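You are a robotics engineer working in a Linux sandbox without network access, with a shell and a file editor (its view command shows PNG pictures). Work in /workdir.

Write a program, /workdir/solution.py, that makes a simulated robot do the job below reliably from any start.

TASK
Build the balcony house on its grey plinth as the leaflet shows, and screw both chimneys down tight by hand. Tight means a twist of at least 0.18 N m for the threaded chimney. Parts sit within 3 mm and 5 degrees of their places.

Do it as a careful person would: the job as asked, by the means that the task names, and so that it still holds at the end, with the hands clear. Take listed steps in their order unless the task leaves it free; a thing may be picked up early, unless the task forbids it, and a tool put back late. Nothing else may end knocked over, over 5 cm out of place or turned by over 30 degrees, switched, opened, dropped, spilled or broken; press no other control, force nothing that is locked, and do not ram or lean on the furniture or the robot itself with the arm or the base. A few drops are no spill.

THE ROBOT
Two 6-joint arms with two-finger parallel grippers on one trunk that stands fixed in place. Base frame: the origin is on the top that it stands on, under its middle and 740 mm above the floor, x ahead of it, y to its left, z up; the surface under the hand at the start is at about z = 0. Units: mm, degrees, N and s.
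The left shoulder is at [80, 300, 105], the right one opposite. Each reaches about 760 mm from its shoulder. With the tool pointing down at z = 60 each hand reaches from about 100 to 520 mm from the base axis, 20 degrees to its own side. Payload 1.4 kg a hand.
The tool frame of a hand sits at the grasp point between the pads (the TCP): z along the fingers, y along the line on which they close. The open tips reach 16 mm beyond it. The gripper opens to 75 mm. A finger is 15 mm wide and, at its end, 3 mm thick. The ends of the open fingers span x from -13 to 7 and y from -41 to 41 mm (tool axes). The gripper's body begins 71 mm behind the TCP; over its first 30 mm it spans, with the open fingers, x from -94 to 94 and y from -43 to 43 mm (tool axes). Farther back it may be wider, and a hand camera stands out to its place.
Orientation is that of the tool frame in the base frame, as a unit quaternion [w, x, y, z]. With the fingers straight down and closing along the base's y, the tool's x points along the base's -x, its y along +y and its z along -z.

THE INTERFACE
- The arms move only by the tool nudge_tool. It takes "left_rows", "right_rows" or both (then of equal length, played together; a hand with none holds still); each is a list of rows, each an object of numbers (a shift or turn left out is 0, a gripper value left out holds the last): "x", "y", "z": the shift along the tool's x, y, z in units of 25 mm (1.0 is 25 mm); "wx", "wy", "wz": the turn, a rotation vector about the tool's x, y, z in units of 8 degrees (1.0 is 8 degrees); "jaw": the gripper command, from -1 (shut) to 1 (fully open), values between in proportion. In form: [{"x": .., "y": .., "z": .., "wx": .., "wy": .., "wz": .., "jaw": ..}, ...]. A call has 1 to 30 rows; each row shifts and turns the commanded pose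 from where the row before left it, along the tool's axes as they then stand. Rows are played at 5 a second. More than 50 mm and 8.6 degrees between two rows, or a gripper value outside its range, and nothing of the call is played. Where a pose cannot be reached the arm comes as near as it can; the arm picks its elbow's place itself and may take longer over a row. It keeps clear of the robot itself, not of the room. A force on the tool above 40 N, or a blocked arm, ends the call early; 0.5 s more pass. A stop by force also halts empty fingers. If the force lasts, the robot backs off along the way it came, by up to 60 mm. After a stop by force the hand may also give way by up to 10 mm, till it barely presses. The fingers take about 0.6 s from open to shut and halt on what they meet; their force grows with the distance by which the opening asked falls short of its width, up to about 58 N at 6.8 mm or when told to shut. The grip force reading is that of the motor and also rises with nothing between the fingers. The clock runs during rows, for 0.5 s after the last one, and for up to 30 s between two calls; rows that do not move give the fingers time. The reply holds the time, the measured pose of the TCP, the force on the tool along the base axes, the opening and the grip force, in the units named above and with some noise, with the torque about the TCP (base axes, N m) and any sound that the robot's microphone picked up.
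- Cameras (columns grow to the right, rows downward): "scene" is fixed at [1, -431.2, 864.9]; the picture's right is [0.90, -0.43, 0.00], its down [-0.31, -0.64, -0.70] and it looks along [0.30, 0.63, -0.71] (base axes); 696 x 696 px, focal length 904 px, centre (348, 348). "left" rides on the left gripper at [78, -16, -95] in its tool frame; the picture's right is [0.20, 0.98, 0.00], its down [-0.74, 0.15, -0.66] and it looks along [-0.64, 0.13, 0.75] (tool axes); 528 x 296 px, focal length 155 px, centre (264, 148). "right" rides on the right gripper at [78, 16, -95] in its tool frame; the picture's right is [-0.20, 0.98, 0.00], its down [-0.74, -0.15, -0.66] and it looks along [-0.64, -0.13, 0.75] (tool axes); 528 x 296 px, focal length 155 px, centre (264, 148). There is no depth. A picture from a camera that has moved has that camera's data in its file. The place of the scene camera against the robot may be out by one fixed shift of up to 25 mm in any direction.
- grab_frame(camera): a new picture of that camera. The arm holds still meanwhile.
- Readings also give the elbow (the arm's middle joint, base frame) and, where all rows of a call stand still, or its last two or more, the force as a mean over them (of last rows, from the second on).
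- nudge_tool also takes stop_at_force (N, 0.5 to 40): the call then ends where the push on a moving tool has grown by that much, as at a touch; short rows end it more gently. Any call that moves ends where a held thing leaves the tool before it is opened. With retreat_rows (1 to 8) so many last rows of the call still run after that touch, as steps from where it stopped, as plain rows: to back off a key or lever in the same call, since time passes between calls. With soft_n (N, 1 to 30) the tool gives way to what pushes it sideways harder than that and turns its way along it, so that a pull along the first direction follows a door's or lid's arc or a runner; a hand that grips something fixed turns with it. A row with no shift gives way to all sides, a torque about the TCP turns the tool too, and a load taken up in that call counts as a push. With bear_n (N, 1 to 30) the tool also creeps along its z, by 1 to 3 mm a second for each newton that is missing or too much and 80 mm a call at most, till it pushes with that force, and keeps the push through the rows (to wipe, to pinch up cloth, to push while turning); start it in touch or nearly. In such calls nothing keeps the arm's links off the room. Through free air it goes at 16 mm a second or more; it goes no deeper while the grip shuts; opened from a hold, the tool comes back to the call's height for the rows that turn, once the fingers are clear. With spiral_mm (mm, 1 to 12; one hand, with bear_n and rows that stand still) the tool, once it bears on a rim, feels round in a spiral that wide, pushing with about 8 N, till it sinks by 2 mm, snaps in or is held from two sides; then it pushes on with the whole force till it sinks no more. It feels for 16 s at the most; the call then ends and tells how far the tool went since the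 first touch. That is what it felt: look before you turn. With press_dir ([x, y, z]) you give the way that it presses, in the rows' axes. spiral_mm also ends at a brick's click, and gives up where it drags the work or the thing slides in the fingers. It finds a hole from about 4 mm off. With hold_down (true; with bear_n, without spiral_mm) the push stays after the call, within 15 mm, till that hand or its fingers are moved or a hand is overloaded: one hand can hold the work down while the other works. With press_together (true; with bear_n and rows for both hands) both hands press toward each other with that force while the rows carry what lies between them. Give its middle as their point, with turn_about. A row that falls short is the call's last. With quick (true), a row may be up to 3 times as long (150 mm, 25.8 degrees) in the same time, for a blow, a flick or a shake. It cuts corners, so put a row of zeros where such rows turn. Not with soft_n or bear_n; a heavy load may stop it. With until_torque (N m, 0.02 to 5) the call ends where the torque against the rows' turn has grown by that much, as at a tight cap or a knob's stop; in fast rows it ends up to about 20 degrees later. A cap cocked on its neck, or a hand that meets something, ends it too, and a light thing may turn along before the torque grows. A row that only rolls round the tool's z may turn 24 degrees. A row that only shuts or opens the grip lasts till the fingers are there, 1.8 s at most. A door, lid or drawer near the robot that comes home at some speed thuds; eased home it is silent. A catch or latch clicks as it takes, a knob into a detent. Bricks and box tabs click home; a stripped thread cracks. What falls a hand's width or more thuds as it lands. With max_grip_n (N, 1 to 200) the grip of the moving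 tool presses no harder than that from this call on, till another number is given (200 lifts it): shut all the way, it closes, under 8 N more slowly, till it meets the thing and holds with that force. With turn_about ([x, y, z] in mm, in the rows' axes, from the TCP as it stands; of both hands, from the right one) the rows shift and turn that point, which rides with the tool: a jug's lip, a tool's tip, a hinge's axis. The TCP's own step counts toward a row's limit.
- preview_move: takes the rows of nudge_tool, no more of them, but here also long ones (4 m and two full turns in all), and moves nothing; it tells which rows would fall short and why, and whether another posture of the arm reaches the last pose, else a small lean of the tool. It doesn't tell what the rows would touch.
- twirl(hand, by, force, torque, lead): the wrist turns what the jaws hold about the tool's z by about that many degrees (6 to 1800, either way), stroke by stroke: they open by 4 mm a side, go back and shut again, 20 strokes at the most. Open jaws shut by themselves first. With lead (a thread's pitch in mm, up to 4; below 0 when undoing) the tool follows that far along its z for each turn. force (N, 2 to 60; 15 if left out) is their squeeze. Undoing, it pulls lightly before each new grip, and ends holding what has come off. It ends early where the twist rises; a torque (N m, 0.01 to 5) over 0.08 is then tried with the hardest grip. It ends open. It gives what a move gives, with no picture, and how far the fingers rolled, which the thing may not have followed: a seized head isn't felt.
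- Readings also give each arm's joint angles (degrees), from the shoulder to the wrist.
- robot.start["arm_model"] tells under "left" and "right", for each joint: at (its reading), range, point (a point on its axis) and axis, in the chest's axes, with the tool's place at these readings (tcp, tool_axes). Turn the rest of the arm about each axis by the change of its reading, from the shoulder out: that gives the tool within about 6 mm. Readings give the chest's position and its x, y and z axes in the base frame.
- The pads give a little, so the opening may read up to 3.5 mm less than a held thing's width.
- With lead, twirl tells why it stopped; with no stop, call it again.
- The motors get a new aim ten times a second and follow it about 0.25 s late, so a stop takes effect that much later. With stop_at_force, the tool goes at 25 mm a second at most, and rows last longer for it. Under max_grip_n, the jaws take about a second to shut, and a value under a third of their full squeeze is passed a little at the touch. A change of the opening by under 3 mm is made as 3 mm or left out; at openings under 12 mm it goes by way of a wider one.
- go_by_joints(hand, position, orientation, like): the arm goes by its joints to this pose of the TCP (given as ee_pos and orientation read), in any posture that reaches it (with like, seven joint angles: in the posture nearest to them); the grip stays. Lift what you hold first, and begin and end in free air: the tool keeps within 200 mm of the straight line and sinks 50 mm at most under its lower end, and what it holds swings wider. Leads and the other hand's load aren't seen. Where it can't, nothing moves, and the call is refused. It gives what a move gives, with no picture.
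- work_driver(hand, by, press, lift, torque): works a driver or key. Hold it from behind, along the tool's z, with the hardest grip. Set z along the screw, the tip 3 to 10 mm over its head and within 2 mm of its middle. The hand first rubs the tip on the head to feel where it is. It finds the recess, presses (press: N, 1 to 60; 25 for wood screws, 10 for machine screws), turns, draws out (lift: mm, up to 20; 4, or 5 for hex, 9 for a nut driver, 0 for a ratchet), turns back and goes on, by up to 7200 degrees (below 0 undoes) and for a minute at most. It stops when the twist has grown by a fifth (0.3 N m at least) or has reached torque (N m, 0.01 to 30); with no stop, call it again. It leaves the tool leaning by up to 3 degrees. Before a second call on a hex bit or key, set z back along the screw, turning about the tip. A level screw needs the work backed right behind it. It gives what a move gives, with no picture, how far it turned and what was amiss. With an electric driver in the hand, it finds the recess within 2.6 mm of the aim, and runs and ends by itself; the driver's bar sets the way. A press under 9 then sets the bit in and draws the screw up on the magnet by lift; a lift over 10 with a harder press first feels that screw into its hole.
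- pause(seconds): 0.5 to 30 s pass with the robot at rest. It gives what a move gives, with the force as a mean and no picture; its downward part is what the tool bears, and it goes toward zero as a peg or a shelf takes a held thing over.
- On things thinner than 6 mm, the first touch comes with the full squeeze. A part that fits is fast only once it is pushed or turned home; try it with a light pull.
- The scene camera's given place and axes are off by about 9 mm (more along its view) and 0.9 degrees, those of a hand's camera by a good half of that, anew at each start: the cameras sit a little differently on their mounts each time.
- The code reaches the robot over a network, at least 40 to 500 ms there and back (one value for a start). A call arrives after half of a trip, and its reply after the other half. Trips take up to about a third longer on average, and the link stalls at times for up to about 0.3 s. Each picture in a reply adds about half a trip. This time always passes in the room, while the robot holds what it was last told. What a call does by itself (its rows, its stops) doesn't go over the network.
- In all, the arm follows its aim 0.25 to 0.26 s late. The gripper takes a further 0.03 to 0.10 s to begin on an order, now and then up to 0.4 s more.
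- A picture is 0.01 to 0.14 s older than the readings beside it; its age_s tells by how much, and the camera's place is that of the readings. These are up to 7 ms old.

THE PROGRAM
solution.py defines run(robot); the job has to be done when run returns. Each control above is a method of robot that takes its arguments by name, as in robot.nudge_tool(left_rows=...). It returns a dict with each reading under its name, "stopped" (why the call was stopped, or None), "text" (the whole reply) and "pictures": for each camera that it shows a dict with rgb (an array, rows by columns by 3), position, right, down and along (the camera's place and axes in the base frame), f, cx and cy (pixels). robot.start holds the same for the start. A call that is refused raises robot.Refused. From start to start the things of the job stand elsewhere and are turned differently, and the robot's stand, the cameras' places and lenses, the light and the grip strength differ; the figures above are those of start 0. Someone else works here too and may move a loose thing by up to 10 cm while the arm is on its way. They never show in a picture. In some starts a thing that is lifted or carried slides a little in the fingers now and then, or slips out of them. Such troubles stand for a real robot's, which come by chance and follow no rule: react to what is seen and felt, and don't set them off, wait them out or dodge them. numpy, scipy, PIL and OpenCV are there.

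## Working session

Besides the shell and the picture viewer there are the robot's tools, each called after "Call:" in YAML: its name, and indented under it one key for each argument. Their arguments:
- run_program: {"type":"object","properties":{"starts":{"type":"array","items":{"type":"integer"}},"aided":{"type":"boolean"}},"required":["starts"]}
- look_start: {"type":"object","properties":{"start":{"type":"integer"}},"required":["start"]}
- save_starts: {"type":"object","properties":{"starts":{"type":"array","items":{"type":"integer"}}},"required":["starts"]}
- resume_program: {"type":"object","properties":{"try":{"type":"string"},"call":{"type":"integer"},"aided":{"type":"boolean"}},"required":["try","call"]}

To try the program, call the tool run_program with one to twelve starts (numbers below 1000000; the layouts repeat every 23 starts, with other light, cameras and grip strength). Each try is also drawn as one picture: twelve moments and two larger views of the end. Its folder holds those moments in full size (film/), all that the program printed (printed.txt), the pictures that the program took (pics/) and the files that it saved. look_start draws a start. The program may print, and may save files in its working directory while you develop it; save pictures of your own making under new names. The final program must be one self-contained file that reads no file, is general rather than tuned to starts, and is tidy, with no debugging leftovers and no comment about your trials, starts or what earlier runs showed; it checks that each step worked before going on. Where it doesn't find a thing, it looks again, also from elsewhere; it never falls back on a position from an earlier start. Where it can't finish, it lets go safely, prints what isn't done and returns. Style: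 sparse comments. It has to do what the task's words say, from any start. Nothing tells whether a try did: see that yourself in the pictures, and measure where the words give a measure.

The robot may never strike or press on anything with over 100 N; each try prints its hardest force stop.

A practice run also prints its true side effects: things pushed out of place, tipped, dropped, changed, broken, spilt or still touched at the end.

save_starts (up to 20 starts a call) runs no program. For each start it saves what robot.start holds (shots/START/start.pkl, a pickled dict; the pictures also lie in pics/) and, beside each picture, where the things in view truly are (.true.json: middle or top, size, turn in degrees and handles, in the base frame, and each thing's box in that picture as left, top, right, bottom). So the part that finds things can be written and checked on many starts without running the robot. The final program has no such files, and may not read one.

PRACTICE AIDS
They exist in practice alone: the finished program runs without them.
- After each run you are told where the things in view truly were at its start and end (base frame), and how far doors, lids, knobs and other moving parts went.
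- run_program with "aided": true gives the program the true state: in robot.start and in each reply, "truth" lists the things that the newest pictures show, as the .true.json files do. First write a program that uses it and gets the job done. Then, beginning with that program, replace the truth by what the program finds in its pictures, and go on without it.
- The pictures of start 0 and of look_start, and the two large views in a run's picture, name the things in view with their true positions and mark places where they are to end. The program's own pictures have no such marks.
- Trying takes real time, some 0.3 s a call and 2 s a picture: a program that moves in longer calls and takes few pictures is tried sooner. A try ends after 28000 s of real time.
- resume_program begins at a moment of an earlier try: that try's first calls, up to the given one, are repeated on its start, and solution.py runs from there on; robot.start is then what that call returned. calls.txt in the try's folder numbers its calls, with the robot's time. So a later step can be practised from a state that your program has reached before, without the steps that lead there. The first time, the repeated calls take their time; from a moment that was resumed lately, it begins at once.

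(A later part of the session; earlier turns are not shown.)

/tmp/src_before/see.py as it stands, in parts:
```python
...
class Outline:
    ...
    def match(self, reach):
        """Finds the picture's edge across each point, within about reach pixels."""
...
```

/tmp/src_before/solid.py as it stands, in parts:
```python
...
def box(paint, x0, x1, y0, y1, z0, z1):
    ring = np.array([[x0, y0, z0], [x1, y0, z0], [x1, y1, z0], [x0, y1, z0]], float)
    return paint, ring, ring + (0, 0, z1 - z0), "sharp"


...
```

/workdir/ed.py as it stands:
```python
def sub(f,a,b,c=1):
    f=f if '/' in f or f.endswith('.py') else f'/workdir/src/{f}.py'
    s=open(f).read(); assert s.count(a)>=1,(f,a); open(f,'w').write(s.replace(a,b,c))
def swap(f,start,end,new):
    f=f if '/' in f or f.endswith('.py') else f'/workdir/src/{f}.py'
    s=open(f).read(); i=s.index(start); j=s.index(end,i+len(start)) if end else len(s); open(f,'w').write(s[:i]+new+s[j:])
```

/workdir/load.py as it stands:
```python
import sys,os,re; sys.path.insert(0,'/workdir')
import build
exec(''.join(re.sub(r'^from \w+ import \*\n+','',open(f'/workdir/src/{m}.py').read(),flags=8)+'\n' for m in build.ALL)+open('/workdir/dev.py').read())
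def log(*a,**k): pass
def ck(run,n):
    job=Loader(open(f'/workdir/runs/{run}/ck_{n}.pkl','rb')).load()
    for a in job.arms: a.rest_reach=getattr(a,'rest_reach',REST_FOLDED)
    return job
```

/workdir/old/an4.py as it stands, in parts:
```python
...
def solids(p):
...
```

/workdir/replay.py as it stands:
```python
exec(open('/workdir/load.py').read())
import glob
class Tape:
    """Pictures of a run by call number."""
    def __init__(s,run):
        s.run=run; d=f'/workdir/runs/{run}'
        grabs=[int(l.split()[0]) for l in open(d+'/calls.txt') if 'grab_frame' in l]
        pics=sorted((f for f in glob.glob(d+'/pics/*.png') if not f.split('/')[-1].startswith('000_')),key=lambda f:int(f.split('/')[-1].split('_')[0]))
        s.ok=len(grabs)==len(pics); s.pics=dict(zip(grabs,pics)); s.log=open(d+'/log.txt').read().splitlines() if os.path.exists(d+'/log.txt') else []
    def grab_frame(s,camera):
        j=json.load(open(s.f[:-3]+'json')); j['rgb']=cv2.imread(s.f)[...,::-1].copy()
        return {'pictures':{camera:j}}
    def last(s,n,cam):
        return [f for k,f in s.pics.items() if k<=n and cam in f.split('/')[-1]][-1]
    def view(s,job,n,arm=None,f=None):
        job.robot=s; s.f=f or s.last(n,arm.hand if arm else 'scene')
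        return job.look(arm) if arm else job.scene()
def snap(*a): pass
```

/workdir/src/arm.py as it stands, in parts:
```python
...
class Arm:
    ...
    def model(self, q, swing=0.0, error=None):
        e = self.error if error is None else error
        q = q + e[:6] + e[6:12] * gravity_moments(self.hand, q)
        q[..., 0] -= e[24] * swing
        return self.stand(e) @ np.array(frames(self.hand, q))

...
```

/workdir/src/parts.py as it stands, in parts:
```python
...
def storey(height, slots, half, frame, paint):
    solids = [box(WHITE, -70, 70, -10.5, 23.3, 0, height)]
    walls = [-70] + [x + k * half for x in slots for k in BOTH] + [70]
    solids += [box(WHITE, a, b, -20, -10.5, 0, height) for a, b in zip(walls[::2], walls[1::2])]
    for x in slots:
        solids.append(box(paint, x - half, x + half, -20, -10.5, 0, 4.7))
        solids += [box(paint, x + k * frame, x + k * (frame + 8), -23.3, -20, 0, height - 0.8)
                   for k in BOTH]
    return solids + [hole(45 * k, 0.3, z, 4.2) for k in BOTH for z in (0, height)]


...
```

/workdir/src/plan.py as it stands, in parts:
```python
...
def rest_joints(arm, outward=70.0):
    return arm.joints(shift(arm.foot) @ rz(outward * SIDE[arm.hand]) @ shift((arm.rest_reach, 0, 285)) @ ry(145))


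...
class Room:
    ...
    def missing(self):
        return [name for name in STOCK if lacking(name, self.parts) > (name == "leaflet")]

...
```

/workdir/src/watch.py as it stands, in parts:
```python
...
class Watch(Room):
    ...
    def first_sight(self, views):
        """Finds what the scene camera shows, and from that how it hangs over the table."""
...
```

```bash
cd /workdir && python t_flip.py | cut -c1-110 > /tmp/a.txt; python - <<'EOF'
from ed import *
sub('parts','''        solids.append(box(paint, x - half, x + half, -20, -10.5, 0, 4.7))
''','''        solids += [box(paint, x - w, x + w, *y, 0, 4.7) for w, y in ((half, (-20, -10.5)), (frame, (-23.3, -20)))]
''')
EOF
python t_flip.py | cut -c1-110 > /tmp/b.txt; paste -d'\n' /tmp/a.txt /tmp/b.txt | sed 's/.*tilt//' | cut -c1-60 | paste - - | head -24; cat > t9.py <<'EOF'
exec(open('/workdir/replay.py').read())
def log(*a,**k):
    if a[0] in('hunt',) and a[1]=='baluster' and V: print(*a)
for run in sorted(r.split('/')[-1] for p in sys.argv[1:] for r in glob.glob(f'runs/{p}*')):
    V=run=='035_start126'
    job=ck(run,0); t=Tape(run)
    n=int(re.match(r'\[(\d+)',[l for l in t.log if 'first sight' in l][0])[1])
    views=[t.view(job,1)]
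    for a in job.arms: a.q=rest_joints(a); a.node.T=a.model(a.q)[-1]
    views.append(t.view(job,n)); job.first_sight(views)
    print(run,job.missing(),'was',[l for l in t.log if 'first sight' in l][0].split('sight')[1])
EOF
python t9.py 035
```

```text
 0 [(0.81, 22.4, 0.0, 0.0), (0.67, 20.9, 0.85, 0.96), (0.36,	 0 [(0.81, 22.5, 0.0, 0.0), (0.68, 20.9, 0.94, 1.08), (0.36,
 0 [(0.73, 19.4, 0.0, 0.0), (0.66, 18.9, 1.74, 1.75), (0.35,	 0 [(0.73, 19.4, 0.0, 0.0), (0.65, 18.5, 1.74, 1.75), (0.35,
 90 [(0.65, 18.3, 0.0, 0.0), (0.57, 17.6, 1.29, 1.33), (0.23	 90 [(0.65, 18.4, 0.0, 0.0), (0.56, 17.4, 1.31, 1.34), (0.22
 0 [(0.67, 20.7, 0.0, 0.0), (0.54, 19.0, 1.35, 1.35), (0.4, 	 0 [(0.68, 21.0, 0.0, 0.0), (0.55, 18.9, 1.35, 1.35), (0.4, 
 90 [(0.67, 27.1, 0.0, 0.0), (0.57, 21.7, 1.94, 1.94), (0.31	 90 [(0.69, 27.9, 0.0, 0.0), (0.55, 21.1, 1.92, 1.92), (0.29
 0 [(0.73, 24.7, 0.0, 0.0), (0.67, 24.6, 1.95, 2.0), (0.18, 	 0 [(0.73, 24.9, 0.0, 0.0), (0.66, 24.2, 2.05, 2.08), (0.18,
 0 [(0.75, 20.5, 0.0, 0.0), (0.69, 21.4, 0.64, 0.67), (0.3, 	 0 [(0.75, 20.6, 0.0, 0.0), (0.68, 21.0, 0.77, 0.77), (0.29,
 0 [(0.63, 20.9, 0.0, 0.0), (0.5, 19.0, 1.46, 1.48), (0.26, 	 0 [(0.62, 20.9, 0.0, 0.0), (0.5, 18.8, 1.46, 1.47), (0.25, 
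 0 [(0.71, 27.2, 0.0, 0.0), (0.64, 26.6, 1.68, 1.75), (0.32,	 0 [(0.72, 27.5, 0.0, 0.0), (0.64, 26.3, 1.67, 1.73), (0.32,
 0 [(0.7, 22.8, 0.0, 0.0), (0.55, 20.4, 2.22, 2.3), (0.31, 9	 0 [(0.71, 23.0, 0.0, 0.0), (0.56, 20.3, 2.25, 2.32), (0.31,
 0 [(0.72, 20.9, 0.0, 0.0), (0.66, 20.8, 1.92, 1.92), (0.38,	 0 [(0.72, 21.1, 0.0, 0.0), (0.65, 20.3, 1.88, 1.89), (0.38,
 0 [(0.57, 17.8, 0.0, 0.0), (0.46, 16.5, 0.82, 0.8), (0.21, 	 0 [(0.57, 17.8, 0.0, 0.0), (0.46, 16.5, 0.68, 0.66), (0.2, 
 0 [(0.73, 24.5, 0.0, 0.0), (0.73, 21.4, -0.73, -0.85), (0.2	 0 [(0.73, 24.3, 0.0, 0.0), (0.73, 21.4, -0.89, -0.99), (0.2
 0 [(0.6, 17.1, 0.0, 0.0), (0.53, 17.6, 1.58, 1.63), (0.29, 	 0 [(0.6, 17.0, 0.0, 0.0), (0.54, 17.6, 1.64, 1.67), (0.29, 
 0 [(0.69, 21.4, 0.0, 0.0), (0.61, 21.3, 1.89, 1.91), (0.16,	 0 [(0.69, 21.5, 0.0, 0.0), (0.6, 20.9, 1.92, 1.95), (0.17, 
 0 [(0.69, 24.1, 0.0, 0.0), (0.53, 20.9, 1.55, 1.56), (0.28,	 0 [(0.69, 24.2, 0.0, 0.0), (0.53, 20.7, 1.51, 1.53), (0.27,
 0 [(0.65, 22.7, 0.0, 0.0), (0.51, 20.7, 1.27, 1.31), (0.2, 	 0 [(0.65, 22.8, 0.0, 0.0), (0.51, 20.5, 1.24, 1.28), (0.2, 
 0 [(0.76, 14.8, 0.0, 0.0), (0.72, 15.7, 1.66, 1.65), (0.33,	 0 [(0.76, 15.0, 0.0, 0.0), (0.73, 15.6, 1.66, 1.65), (0.33,
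 0 [(0.67, 21.0, 0.0, 0.0), (0.71, 19.1, -0.48, -0.76), (0.2	 0 [(0.66, 20.7, 0.0, 0.0), (0.71, 19.2, -0.57, -0.82), (0.2
 0 [(0.78, 24.0, 0.0, 0.0), (0.57, 19.8, 1.97, 1.96), (0.4, 	 0 [(0.79, 24.3, 0.0, 0.0), (0.57, 19.4, 1.97, 1.97), (0.4, 
 0 [(0.8, 21.7, 0.0, 0.0), (0.73, 23.0, 1.19, 1.1), (0.37, 1	 0 [(0.81, 21.7, 0.0, 0.0), (0.73, 22.6, 1.18, 1.12), (0.36,
 0 [(0.69, 26.0, 0.0, 0.0), (0.64, 26.4, 1.57, 1.6), (0.3, 8	 0 [(0.7, 26.3, 0.0, 0.0), (0.63, 25.7, 1.54, 1.56), (0.3, 8
 0 [(0.65, 19.1, 0.0, 0.0), (0.6, 20.7, 1.35, 1.34), (0.21, 	 0 [(0.64, 18.7, 0.0, 0.0), (0.61, 20.7, 1.39, 1.37), (0.2, 
035_start124 ['door rack', 'upper storey'] was  16 ['door rack', 'upper storey']
035_start125 ['door rack'] was  17 ['door rack']
hunt baluster [387.   97.   19.7] 2 0.8185014644716401
hunt baluster [507.  148.   19.7] 2 0.815249011118183
hunt baluster [309.   79.   19.7] 2 0.8430542249838913
hunt baluster [528.  -89.   19.7] 2 0.8507324274215655
035_start126 ['door rack', 'chimney'] was  16 ['door rack', 'baluster']
035_start127 ['door rack', 'upper storey', 'ground storey'] was  16 ['door rack', 'upper storey', 'ground storey']
035_start128 ['roof', 'door rack', 'upper storey'] was  16 ['roof', 'door rack', 'upper storey']
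035_start129 ['door rack', 'upper storey'] was  17 ['door rack']
035_start130 ['roof', 'door rack', 'ground storey', 'chimney'] was  16 ['door rack', 'chimney']
035_start131 ['door rack', 'chimney'] was  15 ['door rack', 'chimney']
035_start132 ['door rack', 'peg rack'] was  17 ['door rack', 'peg rack']
035_start133 [] was  18 []
035_start134 ['door rack'] was  18 ['door rack']
035_start135 ['door rack'] was  17 ['door rack']
```

```bash
cd /workdir && ls && cat cfg.json && wc -l src/*
```

```text
Screwing (run 014): pitch 1 mm, ~1470 deg to seat, then torque_z reading rises 0.0064 Nm/deg (running 0.04+-0.025, sticking noise 0.07); house turns at 0.45; no crack at 0.46. 90 deg strokes at lean 42 feasible (+-60). Sim ~1.9 s real per sim s with whole house.
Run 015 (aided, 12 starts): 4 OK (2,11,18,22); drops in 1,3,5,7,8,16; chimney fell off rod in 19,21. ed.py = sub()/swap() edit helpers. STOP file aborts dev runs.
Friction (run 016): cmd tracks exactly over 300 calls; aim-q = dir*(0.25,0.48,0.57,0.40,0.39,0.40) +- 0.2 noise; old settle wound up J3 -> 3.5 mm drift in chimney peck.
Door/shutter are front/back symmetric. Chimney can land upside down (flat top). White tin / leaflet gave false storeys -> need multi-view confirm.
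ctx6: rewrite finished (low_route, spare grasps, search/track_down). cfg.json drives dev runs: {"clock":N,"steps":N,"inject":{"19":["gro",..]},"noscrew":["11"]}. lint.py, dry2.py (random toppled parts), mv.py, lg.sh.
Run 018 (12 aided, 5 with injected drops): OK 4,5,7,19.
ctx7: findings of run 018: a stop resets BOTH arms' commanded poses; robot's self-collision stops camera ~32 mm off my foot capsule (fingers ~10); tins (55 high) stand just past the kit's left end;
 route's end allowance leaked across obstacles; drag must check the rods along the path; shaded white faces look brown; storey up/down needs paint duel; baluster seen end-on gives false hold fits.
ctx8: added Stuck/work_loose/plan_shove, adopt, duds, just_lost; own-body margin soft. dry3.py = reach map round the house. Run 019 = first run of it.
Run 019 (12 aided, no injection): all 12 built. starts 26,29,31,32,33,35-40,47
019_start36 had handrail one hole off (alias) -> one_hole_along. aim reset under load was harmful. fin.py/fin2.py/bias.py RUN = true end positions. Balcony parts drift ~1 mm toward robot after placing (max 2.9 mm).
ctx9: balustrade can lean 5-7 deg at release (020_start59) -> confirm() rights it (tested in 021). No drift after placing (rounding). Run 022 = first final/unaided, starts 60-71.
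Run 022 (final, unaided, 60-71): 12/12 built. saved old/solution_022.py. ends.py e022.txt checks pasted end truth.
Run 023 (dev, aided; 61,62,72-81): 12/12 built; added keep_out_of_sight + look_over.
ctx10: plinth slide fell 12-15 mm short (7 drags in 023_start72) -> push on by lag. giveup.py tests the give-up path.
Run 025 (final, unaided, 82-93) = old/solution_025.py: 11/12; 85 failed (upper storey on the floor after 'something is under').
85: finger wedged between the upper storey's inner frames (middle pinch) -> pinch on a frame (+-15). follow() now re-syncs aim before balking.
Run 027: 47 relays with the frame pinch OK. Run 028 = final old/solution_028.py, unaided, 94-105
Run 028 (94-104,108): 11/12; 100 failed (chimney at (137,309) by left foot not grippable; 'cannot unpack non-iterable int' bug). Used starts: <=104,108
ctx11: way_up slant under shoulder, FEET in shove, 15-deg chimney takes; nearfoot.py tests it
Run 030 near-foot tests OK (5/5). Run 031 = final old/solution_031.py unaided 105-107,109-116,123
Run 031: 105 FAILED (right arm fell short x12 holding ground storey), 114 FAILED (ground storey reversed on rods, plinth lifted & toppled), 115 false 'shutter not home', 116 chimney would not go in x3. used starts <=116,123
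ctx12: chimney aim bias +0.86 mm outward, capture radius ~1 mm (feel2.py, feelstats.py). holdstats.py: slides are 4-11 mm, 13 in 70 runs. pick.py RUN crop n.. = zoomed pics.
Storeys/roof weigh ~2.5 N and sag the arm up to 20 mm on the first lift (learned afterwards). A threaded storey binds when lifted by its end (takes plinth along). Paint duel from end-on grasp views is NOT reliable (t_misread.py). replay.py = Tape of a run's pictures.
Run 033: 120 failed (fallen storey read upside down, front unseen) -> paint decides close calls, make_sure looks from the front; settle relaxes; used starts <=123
__pycache__
an2.py
an5.py
an8.py
bias.py
build.py
cfg.json
col.npz
data6.py
dev.py
drift.py
drift2.py
dry.py
dry2.py
dry3.py
e022.txt
e1.py
e2.py
e3.py
e4.py
e5.py
e6.py
e7.py
ed.py
ends.py
exp1.py
fallen.py
feel2.py
feelstats.py
fin.py
fin2.py
fr.pkl
front.py
giveup.py
grasp_stats.py
holdstats.py
lastpics.py
lay.py
leadplot.py
lg.sh
lint.py
load.py
mv.py
nearfoot.py
off.py
old
par.json
pick.py
pics
probe4.py
probe5.py
probe6.py
probe7.py
probe8.py
probelib.py
relay.py
replay.py
resume.txt
runs
seq.py
shots
slips.py
solution.py
src
start0
swivel.py
t1.py
t2.py
t3.py
t4.py
t5.py
t6.py
t7.py
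t8.py
t9.py
t_D.py
t_depth.py
t_duel.py
t_exist.py
t_find.py
t_flip.py
t_flip2.py
t_flip3.py
t_loc.py
t_misread.py
t_rail.py
t_ratio.py
t_rest.py
t_rest2.py
t_search.py
t_site.py
v
vw.py
{"clock":4000}
   163 src/arm.py
   352 src/find.py
   543 src/job.py
   158 src/kin.py
    82 src/parts.py
   576 src/plan.py
   305 src/see.py
   125 src/solid.py
   324 src/watch.py
  2628 total
```

```bash
cd /workdir && cat src/job.py
```

```text
from watch import *

# ---------------------------------------------------------------- handling parts

OVER_ENTRY = 24.0
GRIP_SPREAD = (1.2, 0.4, 1.2, 0.6, 1.5, 0.6)
SLIDE_SPREAD = (6, 0.3, 6, 0.5, 10, 0.5)


class Handler(Watch):
    def __init__(self, robot):
        super().__init__(robot)
        self.leg, self.shove_next, self.sure_hold = None, False, True

    def lose(self, part, why):
        self.forget(part)
        raise Setback(f"the {part.name} {why}")

    def refind(self, part, views):
        """Refines where a loose part lies."""
        before, tries = part.T, []
        for widely in (False, True)[:1 + (len(views) == 1)]:
            part.T = before
            if widely:
                part.loosen(9, 7)
                Matcher(views[0], part.shape.paint[0]).search([part], part, part.spread, self.parts)
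            part.ground(2.5, 2.5)
            outlines = align(views, [part], [part] + [view.node for view in views], self.parts, FINE)
            merit = rate(part, [o for o in outlines if o.view is views[-1]], views[-1:], self.parts, 0.5)
            tries.append(((0.3 if merit is None else merit) - 0.04 * widely, part.T))
        merit, part.T = max(tries, key=lambda t: t[0])
        log("refind", part.name, twist(inv(before) @ part.T), np.array([t[0] for t in tries]), getattr(part, "dbg", 0))  # DEV
        snap("refind" + part.name, views, outlines) if len(views) > 1 or merit < 0.4 else 0  # DEV
        if merit < 0.3 or one_hole_along(part, views, self.parts):
            part.T = before
            self.lose(part, "is not where it was")

    def grip(self, arm, part, take, opening, width):
        """Comes down on a part, looking at it on the way, and shuts the jaws."""
        self.travel(self.use(arm), arm.joints(backed(part.world @ take, TABLE_RISE)), opening)
        planned, views = part.world @ take, [self.look(arm)]
        self.refind(part, views)
        over = min(apply(part.world, part.shape.corners)[:, 2].max() - apply(planned, PAD * UP)[2] + 17, 50)
        if apart(planned, part.world @ take)[0] < 7:
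            arm.settle(backed(part.world @ take, over), 2.0)
            views.append(self.look(arm))
            self.refind(part, views)
        tool, within = part.world @ take, min((opening - width) / 6, 1.5)
        if self.take_stock([views[-1], self.scene()]) or len(views) == 1 or apart(planned, tool)[0] > 7:
            raise Setback("a part has been moved")
        if norm((arm.tool - backed(tool, over))[:2, 3]) > 1.3 * within:
            arm.settle(backed(tool, over), within)
        try:
            arm.settle(tool, 1.0, 12)
        except Setback:
            self.lose(part, "could not be reached")
        log("at grasp", twist(inv(tool) @ arm.tool), (arm.tool - tool)[:3, 3])  # DEV
        arm.jaws(0)
        log("shut", arm.width, width, (arm.tool - tool)[:3, 3])  # DEV
        if not -4.5 < arm.width - width < 3.5:
            arm.jaws(opening)
            self.lose(part, "is not in the fingers as it should be")

    def pick(self, leg):
        arm, part, self.leg, self.sure_hold = leg.arm, leg.part, leg, True
        self.grip(arm, part, leg.take, leg.opening, leg.width)
        off = apply(inv(arm.tool) @ part.world @ leg.take, PAD * UP) * (1, 0, 1)
        part.T, part.parent = shift(-PAD * UP) @ inv(leg.grasp), Node(shift(off), arm.node, GRIP_SPREAD)
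        arm.load(part)
        arm.line(shift((CARRY_HEIGHT + 2) * way_up(arm.tool)) @ arm.tool, 10)
        self.measure_hold(arm)

    def slipped(self, arm):
        return arm.held and arm.width < self.leg.width - 5

    def check_grip(self, arm):
        if self.slipped(arm):
            raise Setback(f"the {arm.held.name} slipped out of the fingers")

    def measure_hold(self, arm, at_house=False):
        """Refines where the held part sits in the fingers, and where the house stands."""
        self.check_grip(arm)
        part, hold, views = arm.held, arm.held.parent, [self.look(arm)]
        if at_house:
            views.append(self.scene())
            self.refind_house(views)
        before, tries = hold.T, []
        for widen in (0, 0.5, 1, 2):
            hold.T = before
            if widen:
                Matcher(views[0], part.shape.paint[0]).search([part], hold, widen * np.array(SLIDE_SPREAD), self.parts)
            hold.put(hold.T, GRIP_SPREAD)
            outlines = align(views[:1], [part], [hold], self.parts, FINE)
            share, amount = agreement(outlines)
            by_chance = 2.5 / max(amount, 5)
            merit = (share - 0.06 * widen - by_chance) * (share > 0.5) if widen else share
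            tries.append((merit * amount ** 0.3, hold.T, hold.prior, share + by_chance))
            log("hold try", widen, share, amount, twist(inv(before) @ hold.T), level=2)  # DEV
            if share > 0.72 - 0.1 * widen - 0.6 * by_chance:
                break
        hold.T, hold.prior, share = max(tries, key=lambda t: t[0])[1:]
        if at_house:
            self.plinth.ground(1.0, 0.6)
            outlines = align(views, [part, *self.house()], [hold, self.plinth, views[1].node], self.parts, FINE[1:])
            from_afar, amount = agreement(outlines, part, views[1])
            share = from_afar if amount > 100 else share
        log("hold", part.name, twist(shift(-PAD * UP) @ hold.T), np.array([t[0] for t in tries]), [np.round(agreement(outlines, part, v), 2) for v in views])  # DEV
        snap("hold" + part.name, views, outlines)  # DEV
        if share < 0.46 and self.sure_hold and self.setbacks < 5:
            self.sure_hold = False
            raise Setback(f"the {part.name} does not sit in the fingers as it should")

    def let_go(self, arm, rise):
        part = arm.held
        part.T, part.parent, part.base = part.world, None, 0.0
        arm.jaws(opening_for(self.leg.width))
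        arm.load(None)
        arm.line(backed(arm.tool, rise), 16)

    def tool_for(self, arm, pose):
        return pose @ inv(arm.held.world) @ arm.tool

    def haul(self, arm, tool, droop=0.0):
        arm.follow(self.low_route(arm, tool, droop))
        self.check_grip(arm)

    def check_room(self, arm, tool, planned, rise):
        """Makes sure that a tool pose still works when it is no longer the planned one."""
        distance, angle = apart(tool, planned)
        if distance > 40 or angle > 25 or max(distance, angle) > 6 and self.strain(
                arm, backed(tool, 2), opening_for(arm.width), self.obstacles(arm), rise) == np.inf:
            raise Setback(f"the {arm.held.name} has slid in the fingers, or its place has moved")

    def lower(self, arm, tool, height, step):
        """Goes down to a height over a tool pose; tells how far short of it the hand stays."""
        arm.line(raised(tool, height), step, touching=True)
        log("lower", height, (arm.tool - raised(tool, height))[:3, 3], rotvec((arm.tool @ inv(tool))[:3, :3]), arm.force)  # DEV
        self.check_grip(arm)
        return arm.tool[2, 3] - tool[2, 3] - height

    def set_down(self, arm, place, rest, droop=0.0):
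        """Puts the held part on the table; one that may hang lower than it seems is let go where it touches."""
        part, planned = arm.held, self.tool_for(arm, place)
        self.haul(arm, backed(planned, CARRY_HEIGHT + droop), droop)
        self.measure_hold(arm)
        tool = self.tool_for(arm, place)
        self.check_room(arm, tool, planned, TABLE_RISE)
        arm.settle(raised(tool, 8 + 1.2 * droop), 2.0)
        for height in np.arange(-2.5 * (bottom(part.name, place) < 1), 1 + droop, 12)[::-1]:
            short = self.lower(arm, tool, height, 5)
            if short > 25:
                break
        if short > 7 and not droop:
            self.reserved = hulls(part.name, place) + self.reserved
            raise Setback(f"something is under the {part.name}")
        arm.ease()
        self.let_go(arm, TABLE_RISE)
        part.T = rest
        self.refind(part, [self.look(arm)])

    def put_aside(self, arm):
        """Sets the held part down wherever that can be done; if its hold was unsure, it is looked for anew."""
        self.measure_hold(arm)
        part, sure, self.sure_hold = arm.held, self.sure_hold, False
        droop = part.shape.radius * (0.3 if sure else 1.1)
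        for height, spare in itertools.product((0, 4, 10, 20), (False, True)):
            places, rested, cost = self.free_places(part, 400, spare)
            places, rise = raised(places, height), max(TABLE_RISE, CARRY_HEIGHT + droop)
            cost += self.strain(arm, self.tool_for(arm, places), opening_for(arm.width), self.obstacles(arm), rise)
            if (cost < np.inf).any():
                self.set_down(arm, places[cost.argmin()], rested[cost.argmin()], droop)
                return None if sure else self.forget(part)
        raise Setback(f"found no place to put the {part.name} down")

    def put_straight_down(self):
        """Sets a part for which no place was found on whatever is under it."""
        for arm in (arm for arm in self.arms if arm.held):
            points = apply(arm.held.world, skin(arm.held.name))
            drops = np.linspace(0, points[:, 2].min(), 60)
            touches = gaps(points - drops[:, None, None] * UP, 0, self.things([arm.held])) < 1
            arm.line(raised(arm.tool, -drops[touches].min(initial=drops[-1])), 5, touching=True)
            self.let_go(arm, TABLE_RISE)

    def work_loose(self, part):
        """Has a part that can't be gripped looked for anew, or, every other time, pushed into the open."""
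        self.shove_next = not self.shove_next
        if not self.shove_next:
            arm, tool, slide = self.plan_shove(part)
            log("SHOVE", part.name, part.middle, slide, arm.hand, tool[:3, 3], tool[:3, 2])  # DEV
            self.travel(self.use(arm), arm.joints(backed(tool, TABLE_RISE)), 0)
            arm.settle(raised(tool, 20), 1.5)
            arm.settle(tool, 1.0, 10)
            arm.line(shift(slide) @ tool, 4, touching=True)
            arm.line(backed(shift(slide - 4 * unit(slide)) @ tool, TABLE_RISE))
            part.T = shift(slide) @ part.T
        self.lose(part, "lay where it could not be gripped")


# ---------------------------------------------------------------- the job

FEEL_RADII = 0.75 * np.sqrt([0, *range(17)])
# A held chimney looks so much nearer to the hand's camera than it is.
CHIMNEY_NEARER = 0.6
SEAT_PLAY = 2.2
# The balusters can lean so far in their holes, and take the handrail along.
RAIL_LEAN, RAIL_PLAY = 6.0, 1.9
THREAD_START = 4.5
STROKE = 90.0
SNUG, TIGHT = 0.12, 0.31
MOST_SETBACKS = 12


class Job(Handler):
    def __init__(self, robot):
        super().__init__(robot)
        self.drag, self.fitted, self.tight, self.amiss = None, {}, set(), set()
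        self.turned = collections.Counter()

    def fit(self, leg, step):
        """Brings the held part over its guide, feels it in and lowers it to its seat."""
        arm, part = leg.arm, leg.part
        planned = self.seat(step) @ leg.twin @ leg.grasp

        def seated():
            tool = self.tool_for(arm, self.seat(step) @ leg.twin)
            release = max(step.release + planned[2, 3] - tool[2, 3], step.release) if step.release else 0
            self.check_room(arm, raised(tool, release), raised(planned, step.release), step.entry - release + 10)
            return tool, release or -2.5

        self.haul(arm, raised(seated()[0], step.entry + OVER_ENTRY))
        self.measure_hold(arm, True)
        inside = max(step.entry - 10, -2.5)
        inward = CHIMNEY_NEARER * (step.name == "chimney") * unit((arm.foot - planned[:3, 3]) * (1, 1, 0))
        for k, radius in enumerate(FEEL_RADII * (1 + self.setbacks % 3 / 4)):
            arm.settle(raised(seated()[0], step.entry + 7), 1.5, 8)
            self.measure_hold(arm, True)
            tool, end = seated()
            tool = shift(inward + radius * rz(137.5 * (k + self.setbacks))[:3, 0]) @ tool
            arm.settle(raised(tool, step.entry + 4), 0.5, 8)
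            self.dev_relative(part, step)  # DEV
            if self.lower(arm, tool, inside, 4) < (8.3 if step.name == "chimney" else 5):
                break
            arm.line(raised(tool, step.entry + 10), 8)
        else:
            raise Setback(f"the {part.name} would not go in")
        for height in np.linspace(inside, end, math.ceil(abs(inside - end) / 45) + 1)[1:]:
            if self.lower(arm, tool, height, 9) > 14:
                break
        arm.ease()
        self.dev_relative(part, step)  # DEV

    def seat(self, step):
        return self.named(step.host)[0].world @ shift(step.seat)

    def gauge(self, arm, step, heights):
        """Tells how high over its seat a fitted part stands; None if it is not on its guide."""
        part, level = self.fitted[step].part, (inv(self.plinth.world) @ self.seat(step))[2, 3]
        seated = raised(part.T, level - part.T[2, 3])
        for again in range(3):
            part.T, tries = seated, []
            views = self.views_of(part.middle, 2, 260) if again else [self.look(arm)]
            views.append(self.scene())
            self.refind_house(views, part)
            for height, lean in [(0, k * RAIL_LEAN) for k in BOTH if step.name == "handrail"] + [(h, 0) for h in heights]:
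                guess = turned_about(seated[:3, 3] - 34 * UP, np.array([lean, 0, 0])) @ raised(seated, height)
                part.put(guess, (0.5, 0.5, 3, 0.6, 0.6, 6 if step.name == "chimney" else 0.5))
                outlines = align(views, [part], [part], self.parts, FINE[1:])
                merit = rate(part, outlines, views, self.parts) or 0
                tries.append((merit * agreement(outlines)[1] ** 0.3, merit, part.T))
                if height > 4 + step.release and max(t[1] for t in tries) > 0.62:
                    break
            _, merit, part.T = max(tries, key=lambda t: t[0])
            high = part.T[2, 3] - level
            log("gauge", part.name, twist(inv(seated) @ part.T), merit, [(round(t[1], 2), round(t[2][2, 3] - level, 1)) for t in tries[:4]], getattr(part, "dbg", 0))  # DEV
            snap("gauge" + part.name, views, [Outline(v, part, self.parts) for v in views])  # DEV
            self.dev_relative(part, step)  # DEV
            if one_hole_along(part, views, self.parts):
                continue
            if merit > 0.35 if again else merit > 0.45 and high < rest_height(step) + SEAT_PLAY:
                return high
        return None

    def confirm(self, step):
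        """Sees that a part has gone home; helps it down if it hasn't, and rights a handrail that leans."""
        leg = self.fitted[step]
        arm, part = leg.arm, leg.part
        for last in (False, False, False, True):
            high = self.gauge(arm, step, np.arange(0, step.entry + 2, 3.5))
            if high is None:
                del self.fitted[step]
                self.lose(part, "is not in its place")
            high -= rest_height(step)
            aside = abs((inv(self.seat(step)) @ part.world)[1, 3]) * (step.name == "handrail")
            if high < SEAT_PLAY and aside < RAIL_PLAY:
                part.T = raised(part.T, -high)
                return self.amiss.discard(step)
            if aside >= RAIL_PLAY:
                part.T = raised(inv(self.plinth.world) @ self.seat(step) @ leg.twin, max(high, 0))
            on_top = part.shape.high[0, 2] - apply(leg.grasp, PAD * UP)[2] + 8
            tool = raised(part.world @ leg.grasp, on_top if step.release else 0)
            opening = 0 if step.release else opening_for(leg.width + 1.5 * aside)
            if last or self.strain(arm, tool, opening, self.things([part]), 45) == np.inf:
                return self.amiss.add(step)
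            self.travel(self.use(arm), arm.joints(raised(tool, 45)), opening)
            arm.settle(tool, 0.8, 8)
            arm.jaws(0)
            if high >= SEAT_PLAY:
                self.lower(arm, tool, -high - 6, 4)
                arm.ease()
            arm.jaws(opening)
            arm.line(raised(arm.tool, 50))

    def screw(self, step):
        """Gives a chimney some strokes, and small steps once it grows snug, till it is tight."""
        arm, part = self.use(self.builder()), self.fitted[step].part
        width = PINCHES["chimney"][0][2]
        opening, outward = opening_for(width), heading(part.middle - arm.foot)

        def tools(yaw, height=0.0):
            return shift(part.middle + (7 + height) * UP) @ rz(yaw) @ ry(180 - lean) @ shift(-PAD * UP)

        def swing(a, b, height, **options):
            arc = np.linspace(a, b, math.ceil(abs(b - a) / 7.6 + 0.01) + 1)[1:]
            return arm.play(arm.joints(tools(arc, height)), touching=height < 0, **options)

        ways = []
        for lean, start in itertools.product(TURNING_LEAN + np.array([0, -7, 7, 14]), outward + np.arange(15, 76, 15)):
            arc = tools(start - np.linspace(0, STROKE, 7))
            ways.append((self.strain(arm, arc, opening, self.things([part]), 35).max(), lean, start))
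        cost, lean, start = min(ways, key=lambda way: way[0])
        if cost == np.inf:
            raise Setback("there is no room to turn the chimney")
        yaw = start - (start - heading(part.world[:, 0])) % 45
        self.travel(arm, arm.joints(tools(yaw, 35)), opening)
        arm.settle(tools(yaw, 20), 2.0)
        twists = []
        for stroke in range(6):
            if stroke:
                swing(yaw, start, 0)
                yaw = start
            if norm((arm.tool - tools(yaw))[:3, 3] * (1, 1, 0.4)) > 1.6:
                arm.settle(tools(yaw), 1.2, 12)
            arm.jaws(0)
            if abs(arm.width - width) > 5.5:
                raise Setback("the chimney is not between the fingers")
            first = heading(arm.tool[:, 2])
            if not twists or twists[-1] < SNUG:
                swing(yaw, start - STROKE, -2, until_torque=SNUG)
                twists.append(arm.torque[2])
                yaw += wrap(heading(arm.tool[:, 2]) - yaw)
            while yaw > start - STROKE + 3 and not is_tight(twists):
                swing(yaw, yaw - 7.5, -2)
                twists.append(arm.torque[2])
                yaw -= 7.5
            if twists[-1] > SNUG:
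                arm.ease()
            angle = wrap(first - heading(arm.tool[:, 2]))
            part.T = raised(part.T @ rz(-angle), -angle / 360)
            self.turned[step] += angle
            log("stroke", self.turned[step], arm.width, np.array(twists[-8:]), (arm.tool - tools(yaw))[:3, 3])  # DEV
            arm.jaws(opening)
            if is_tight(twists):
                break
        arm.line(raised(arm.tool, 35))
        high = self.gauge(arm, step, (0, 2.2, THREAD_START))
        if high is None:
            del self.fitted[step], self.turned[step]
            self.lose(part, "has come off its rod")
        if is_tight(twists):
            if high > 3 and self.turned[step] < 900:
                raise Setback("the chimney binds before it is down")
            self.tight.add(step)
        elif self.turned[step] > 3000:
            raise Setback("the chimney does not come tight")

    def slide_plinth(self):
        drag, plinth = self.drag, self.plinth
        arm, opening = drag.arm, opening_for(drag.width)
        self.grip(arm, plinth, drag.grasp, opening, drag.width)
        grasp = inv(plinth.world) @ arm.tool
        tools = drag.path @ grasp
        arm.play(arm.joints(np.concatenate([straight(a, b, 4)[1:] for a, b in zip(tools, tools[1:])])), touching=True)
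        lag = (tools[-1] - arm.tool)[:3, 3].clip(-15, 15) * (1, 1, 0)
        log("lag", lag)  # DEV
        if norm(lag) > 5:
            arm.line(shift(lag) @ tools[-1], 4, touching=True)
        arm.ease()
        plinth.T, self.drag, self.reserved = arm.tool @ inv(grasp), None, self.reserved[-2:]
        log("dragged", twist(inv(drag.path[-1]) @ plinth.T), arm.width)  # DEV
        arm.jaws(opening)
        arm.line(raised(arm.tool, TABLE_RISE))
        self.refind_house([self.look(arm), self.scene()])

    def prepare_site(self):
        if self.drag is None:
            self.drag = self.plan_drag(self.plinth)
            self.reserved = [hulls("plinth", T)[0] for T in self.drag.path] + [
                capsule(np.eye(4), self.drag.path[-1][:3, 3], self.drag.arm.foot, 45)]
            log("drag planned", apart(self.drag.path[0], self.drag.path[-1]))  # DEV
        in_way = [p for p in self.loose() if not p.racked and sweep_gaps(self.drag.path[None, 1:], p)[0] < 6]
        if in_way:
            self.carry(self.next_leg(in_way[0]))
        else:
            self.slide_plinth()

    def carry(self, leg, step=None):
        log("LEG", leg.part.name, leg.arm.hand, "final" if leg.final else leg.place[:2, 3], "pinch", apply(leg.grasp, PAD * UP), "lean", np.degrees(np.arccos(-leg.grasp[2, 2])), self.dbg)  # DEV
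        self.pick(leg)
        if not leg.final:
            place = leg.place @ leg.twin
            self.check_room(leg.arm, self.tool_for(leg.arm, place), place @ leg.grasp, TABLE_RISE)
            return self.set_down(leg.arm, place, leg.rest @ leg.twin)
        try:
            self.fit(leg, step)
        except Setback:
            if not self.slipped(leg.arm) or norm((leg.part.world - self.seat(step))[:2, 3]) > 25:
                raise
        self.let_go(leg.arm, min(step.entry + OVER_ENTRY, 60))
        self.adopt(leg, step)

    def adopt(self, leg, step):
        part, seat, self.fitted[step] = leg.part, self.seat(step), leg
        twin = rz(heading((inv(seat) @ part.T)[:, 0])) if step.name == "chimney" else leg.twin
        part.T, part.parent = inv(self.plinth.world) @ seat @ twin, self.plinth
        self.confirm(step)

    def undone(self):
        return [step for step in STEPS if step not in (self.tight if step.name == "chimney" else self.fitted)]

    def advance(self, step):
        if not self.surveyed:
            return self.survey()
        if step in self.fitted:
            return self.screw(step)
        parts = [part for part in self.loose() if part.name == step.name]
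        if not parts:
            raise Setback(f"the {step.name} is not to be found")
        if not self.fitted and not self.handy(self.plinth, 7):
            return self.prepare_site()
        seat = self.seat(step)
        part = min(parts, key=lambda p: norm(p.middle - seat[:3, 3]) - 1000 * bool(self.leg and p is self.leg.part))
        if part.name in FRONTED and not part.plain and self.leg and part is self.leg.part:
            part.base = None
            return self.make_sure([part], self.views_of(part.middle, 3, 260))
        level = raised(part.world, seat[2, 3] - part.world[2, 3])
        distance, angle = apart(level, seat @ twins(step.name))
        if self.leg and self.leg.final and self.leg.part.name == step.name and self.setbacks < 4 and (
                distance[0] < 3 and angle.min() < (23 if step.name == "chimney" else 10)):
            return self.adopt(self.leg._replace(part=part), step)
        self.carry(self.next_leg(part, raised(seat, step.release), step.entry - step.release + OVER_ENTRY), step)

    def clear_hands(self):
        for arm in self.arms:
            if arm.held:
                arm.jaws(0)
            if self.slipped(arm):
                self.forget(arm.held)
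                arm.load(None)
            cramped = self.clearance(arm, arm.q[None], arm.width, self.obstacles(arm), self.unknown_height)[0] < 8
            if cramped and not arm.held:
                arm.jaws(opening_for(arm.width) if arm.squeeze > 5 else arm.width)
                arm.line(backed(arm.tool, np.clip(self.unknown_height + 30 - arm.tool[2, 3], 50, 130)), 14)
            if arm.held:
                arm.line(raised(arm.tool, 20), 10)
                self.put_aside(arm)

    def recover(self, step):
        """Frees the hands after a setback, and finds the house and the parts again."""
        self.drag = None
        self.clear_hands()
        if not self.surveyed:
            return
        fell = self.just_lost
        if not fell and self.named("plinth"):
            self.refind_house(self.views_of(self.plinth.middle, 2, 300) + [self.scene()])
        self.search({step.name} - {part.name for part in self.loose()} if step not in self.fitted else ())
        rail, balusters = ([s for s in self.fitted if s.name == name] for name in ("handrail", "baluster"))
        for easily_upset in (rail or balusters) * fell:
            self.confirm(easily_upset)

    def build(self):
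        shaken, left = False, len(STEPS)
        for _ in range(200):
            checkpoint(self)  # DEV
            if len(self.undone()) < left:
                self.setbacks, left = 0, len(self.undone())
            if not left or self.setbacks > MOST_SETBACKS:
                break
            try:
                if shaken:
                    self.recover(self.undone()[0])
                shaken = False
                try:
                    self.advance(self.undone()[0])
                except Stuck as stuck:
                    self.work_loose(stuck.part)
            except Exception as why:
                print("Setback:", why)
                log(traceback.format_exc()) if not isinstance(why, Setback) else 0  # DEV
                log("SETBACK", why); versus_truth(self)  # DEV
                self.setbacks, shaken = self.setbacks + 1, True

    def look_over(self):
        """Sees from the front that the fitted parts are still in their places."""
        arm, front = self.use(self.builder()), apply(self.plinth.world, (0, -50, 110))
        postures, ways = self.lookouts(arm, front, 330)
        sight = unit(apply_all(inv(arm.model(postures)[-1] @ arm.mount()), front[None])[:, 0])
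        self.travel(arm, postures[(ways @ self.plinth.world[:3, 1] + abs(sight[:, 1] + 0.45)).argmin()], FULLY_OPEN)
        views = [self.look(arm), self.scene()]
        self.refind_house(views)
        outlines = align(views, self.house(), [view.node for view in views], self.parts, FINE[2:])
        for step, leg in self.fitted.items():
            merit = rate(leg.part, outlines, views, self.parts, 0.5)
            log("look over", step.name, merit, getattr(leg.part, "dbg", 0), level=2)  # DEV
            if merit is not None and merit < 0.12:
                self.amiss.add(step)
        snap("over", views, outlines)  # DEV

    def finish(self):
        actions = [self.clear_hands, self.clear_hands, self.put_straight_down if self.undone() else self.look_over]
        for action in actions + [functools.partial(self.park, arm) for arm in self.arms]:
                action()
        left = [f"{step.name} not quite home" for step in self.amiss] + [
            f"{step.name} not {'tight' if step in self.fitted else 'fitted'}" for step in self.undone()]
        print("Not done: " + ", ".join(left) if left else "The house is built and both chimneys are tight.")
    def dev_relative(self, part, step): relative_truth(self, part, step)  # DEV


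def rest_height(step):
    return THREAD_START if step.name == "chimney" else 0.0


def is_tight(twists):
    """Tight by two readings in a row, or by a lasting lower one when the house turns along."""
    return sum(twists[-2:]) > 2 * TIGHT or len(twists) > 4 and min(twists[-5:]) > 0.22


def run(robot):
    cv2.setNumThreads(1)
    job = Job(robot)
    job.build()
    job.finish()
```

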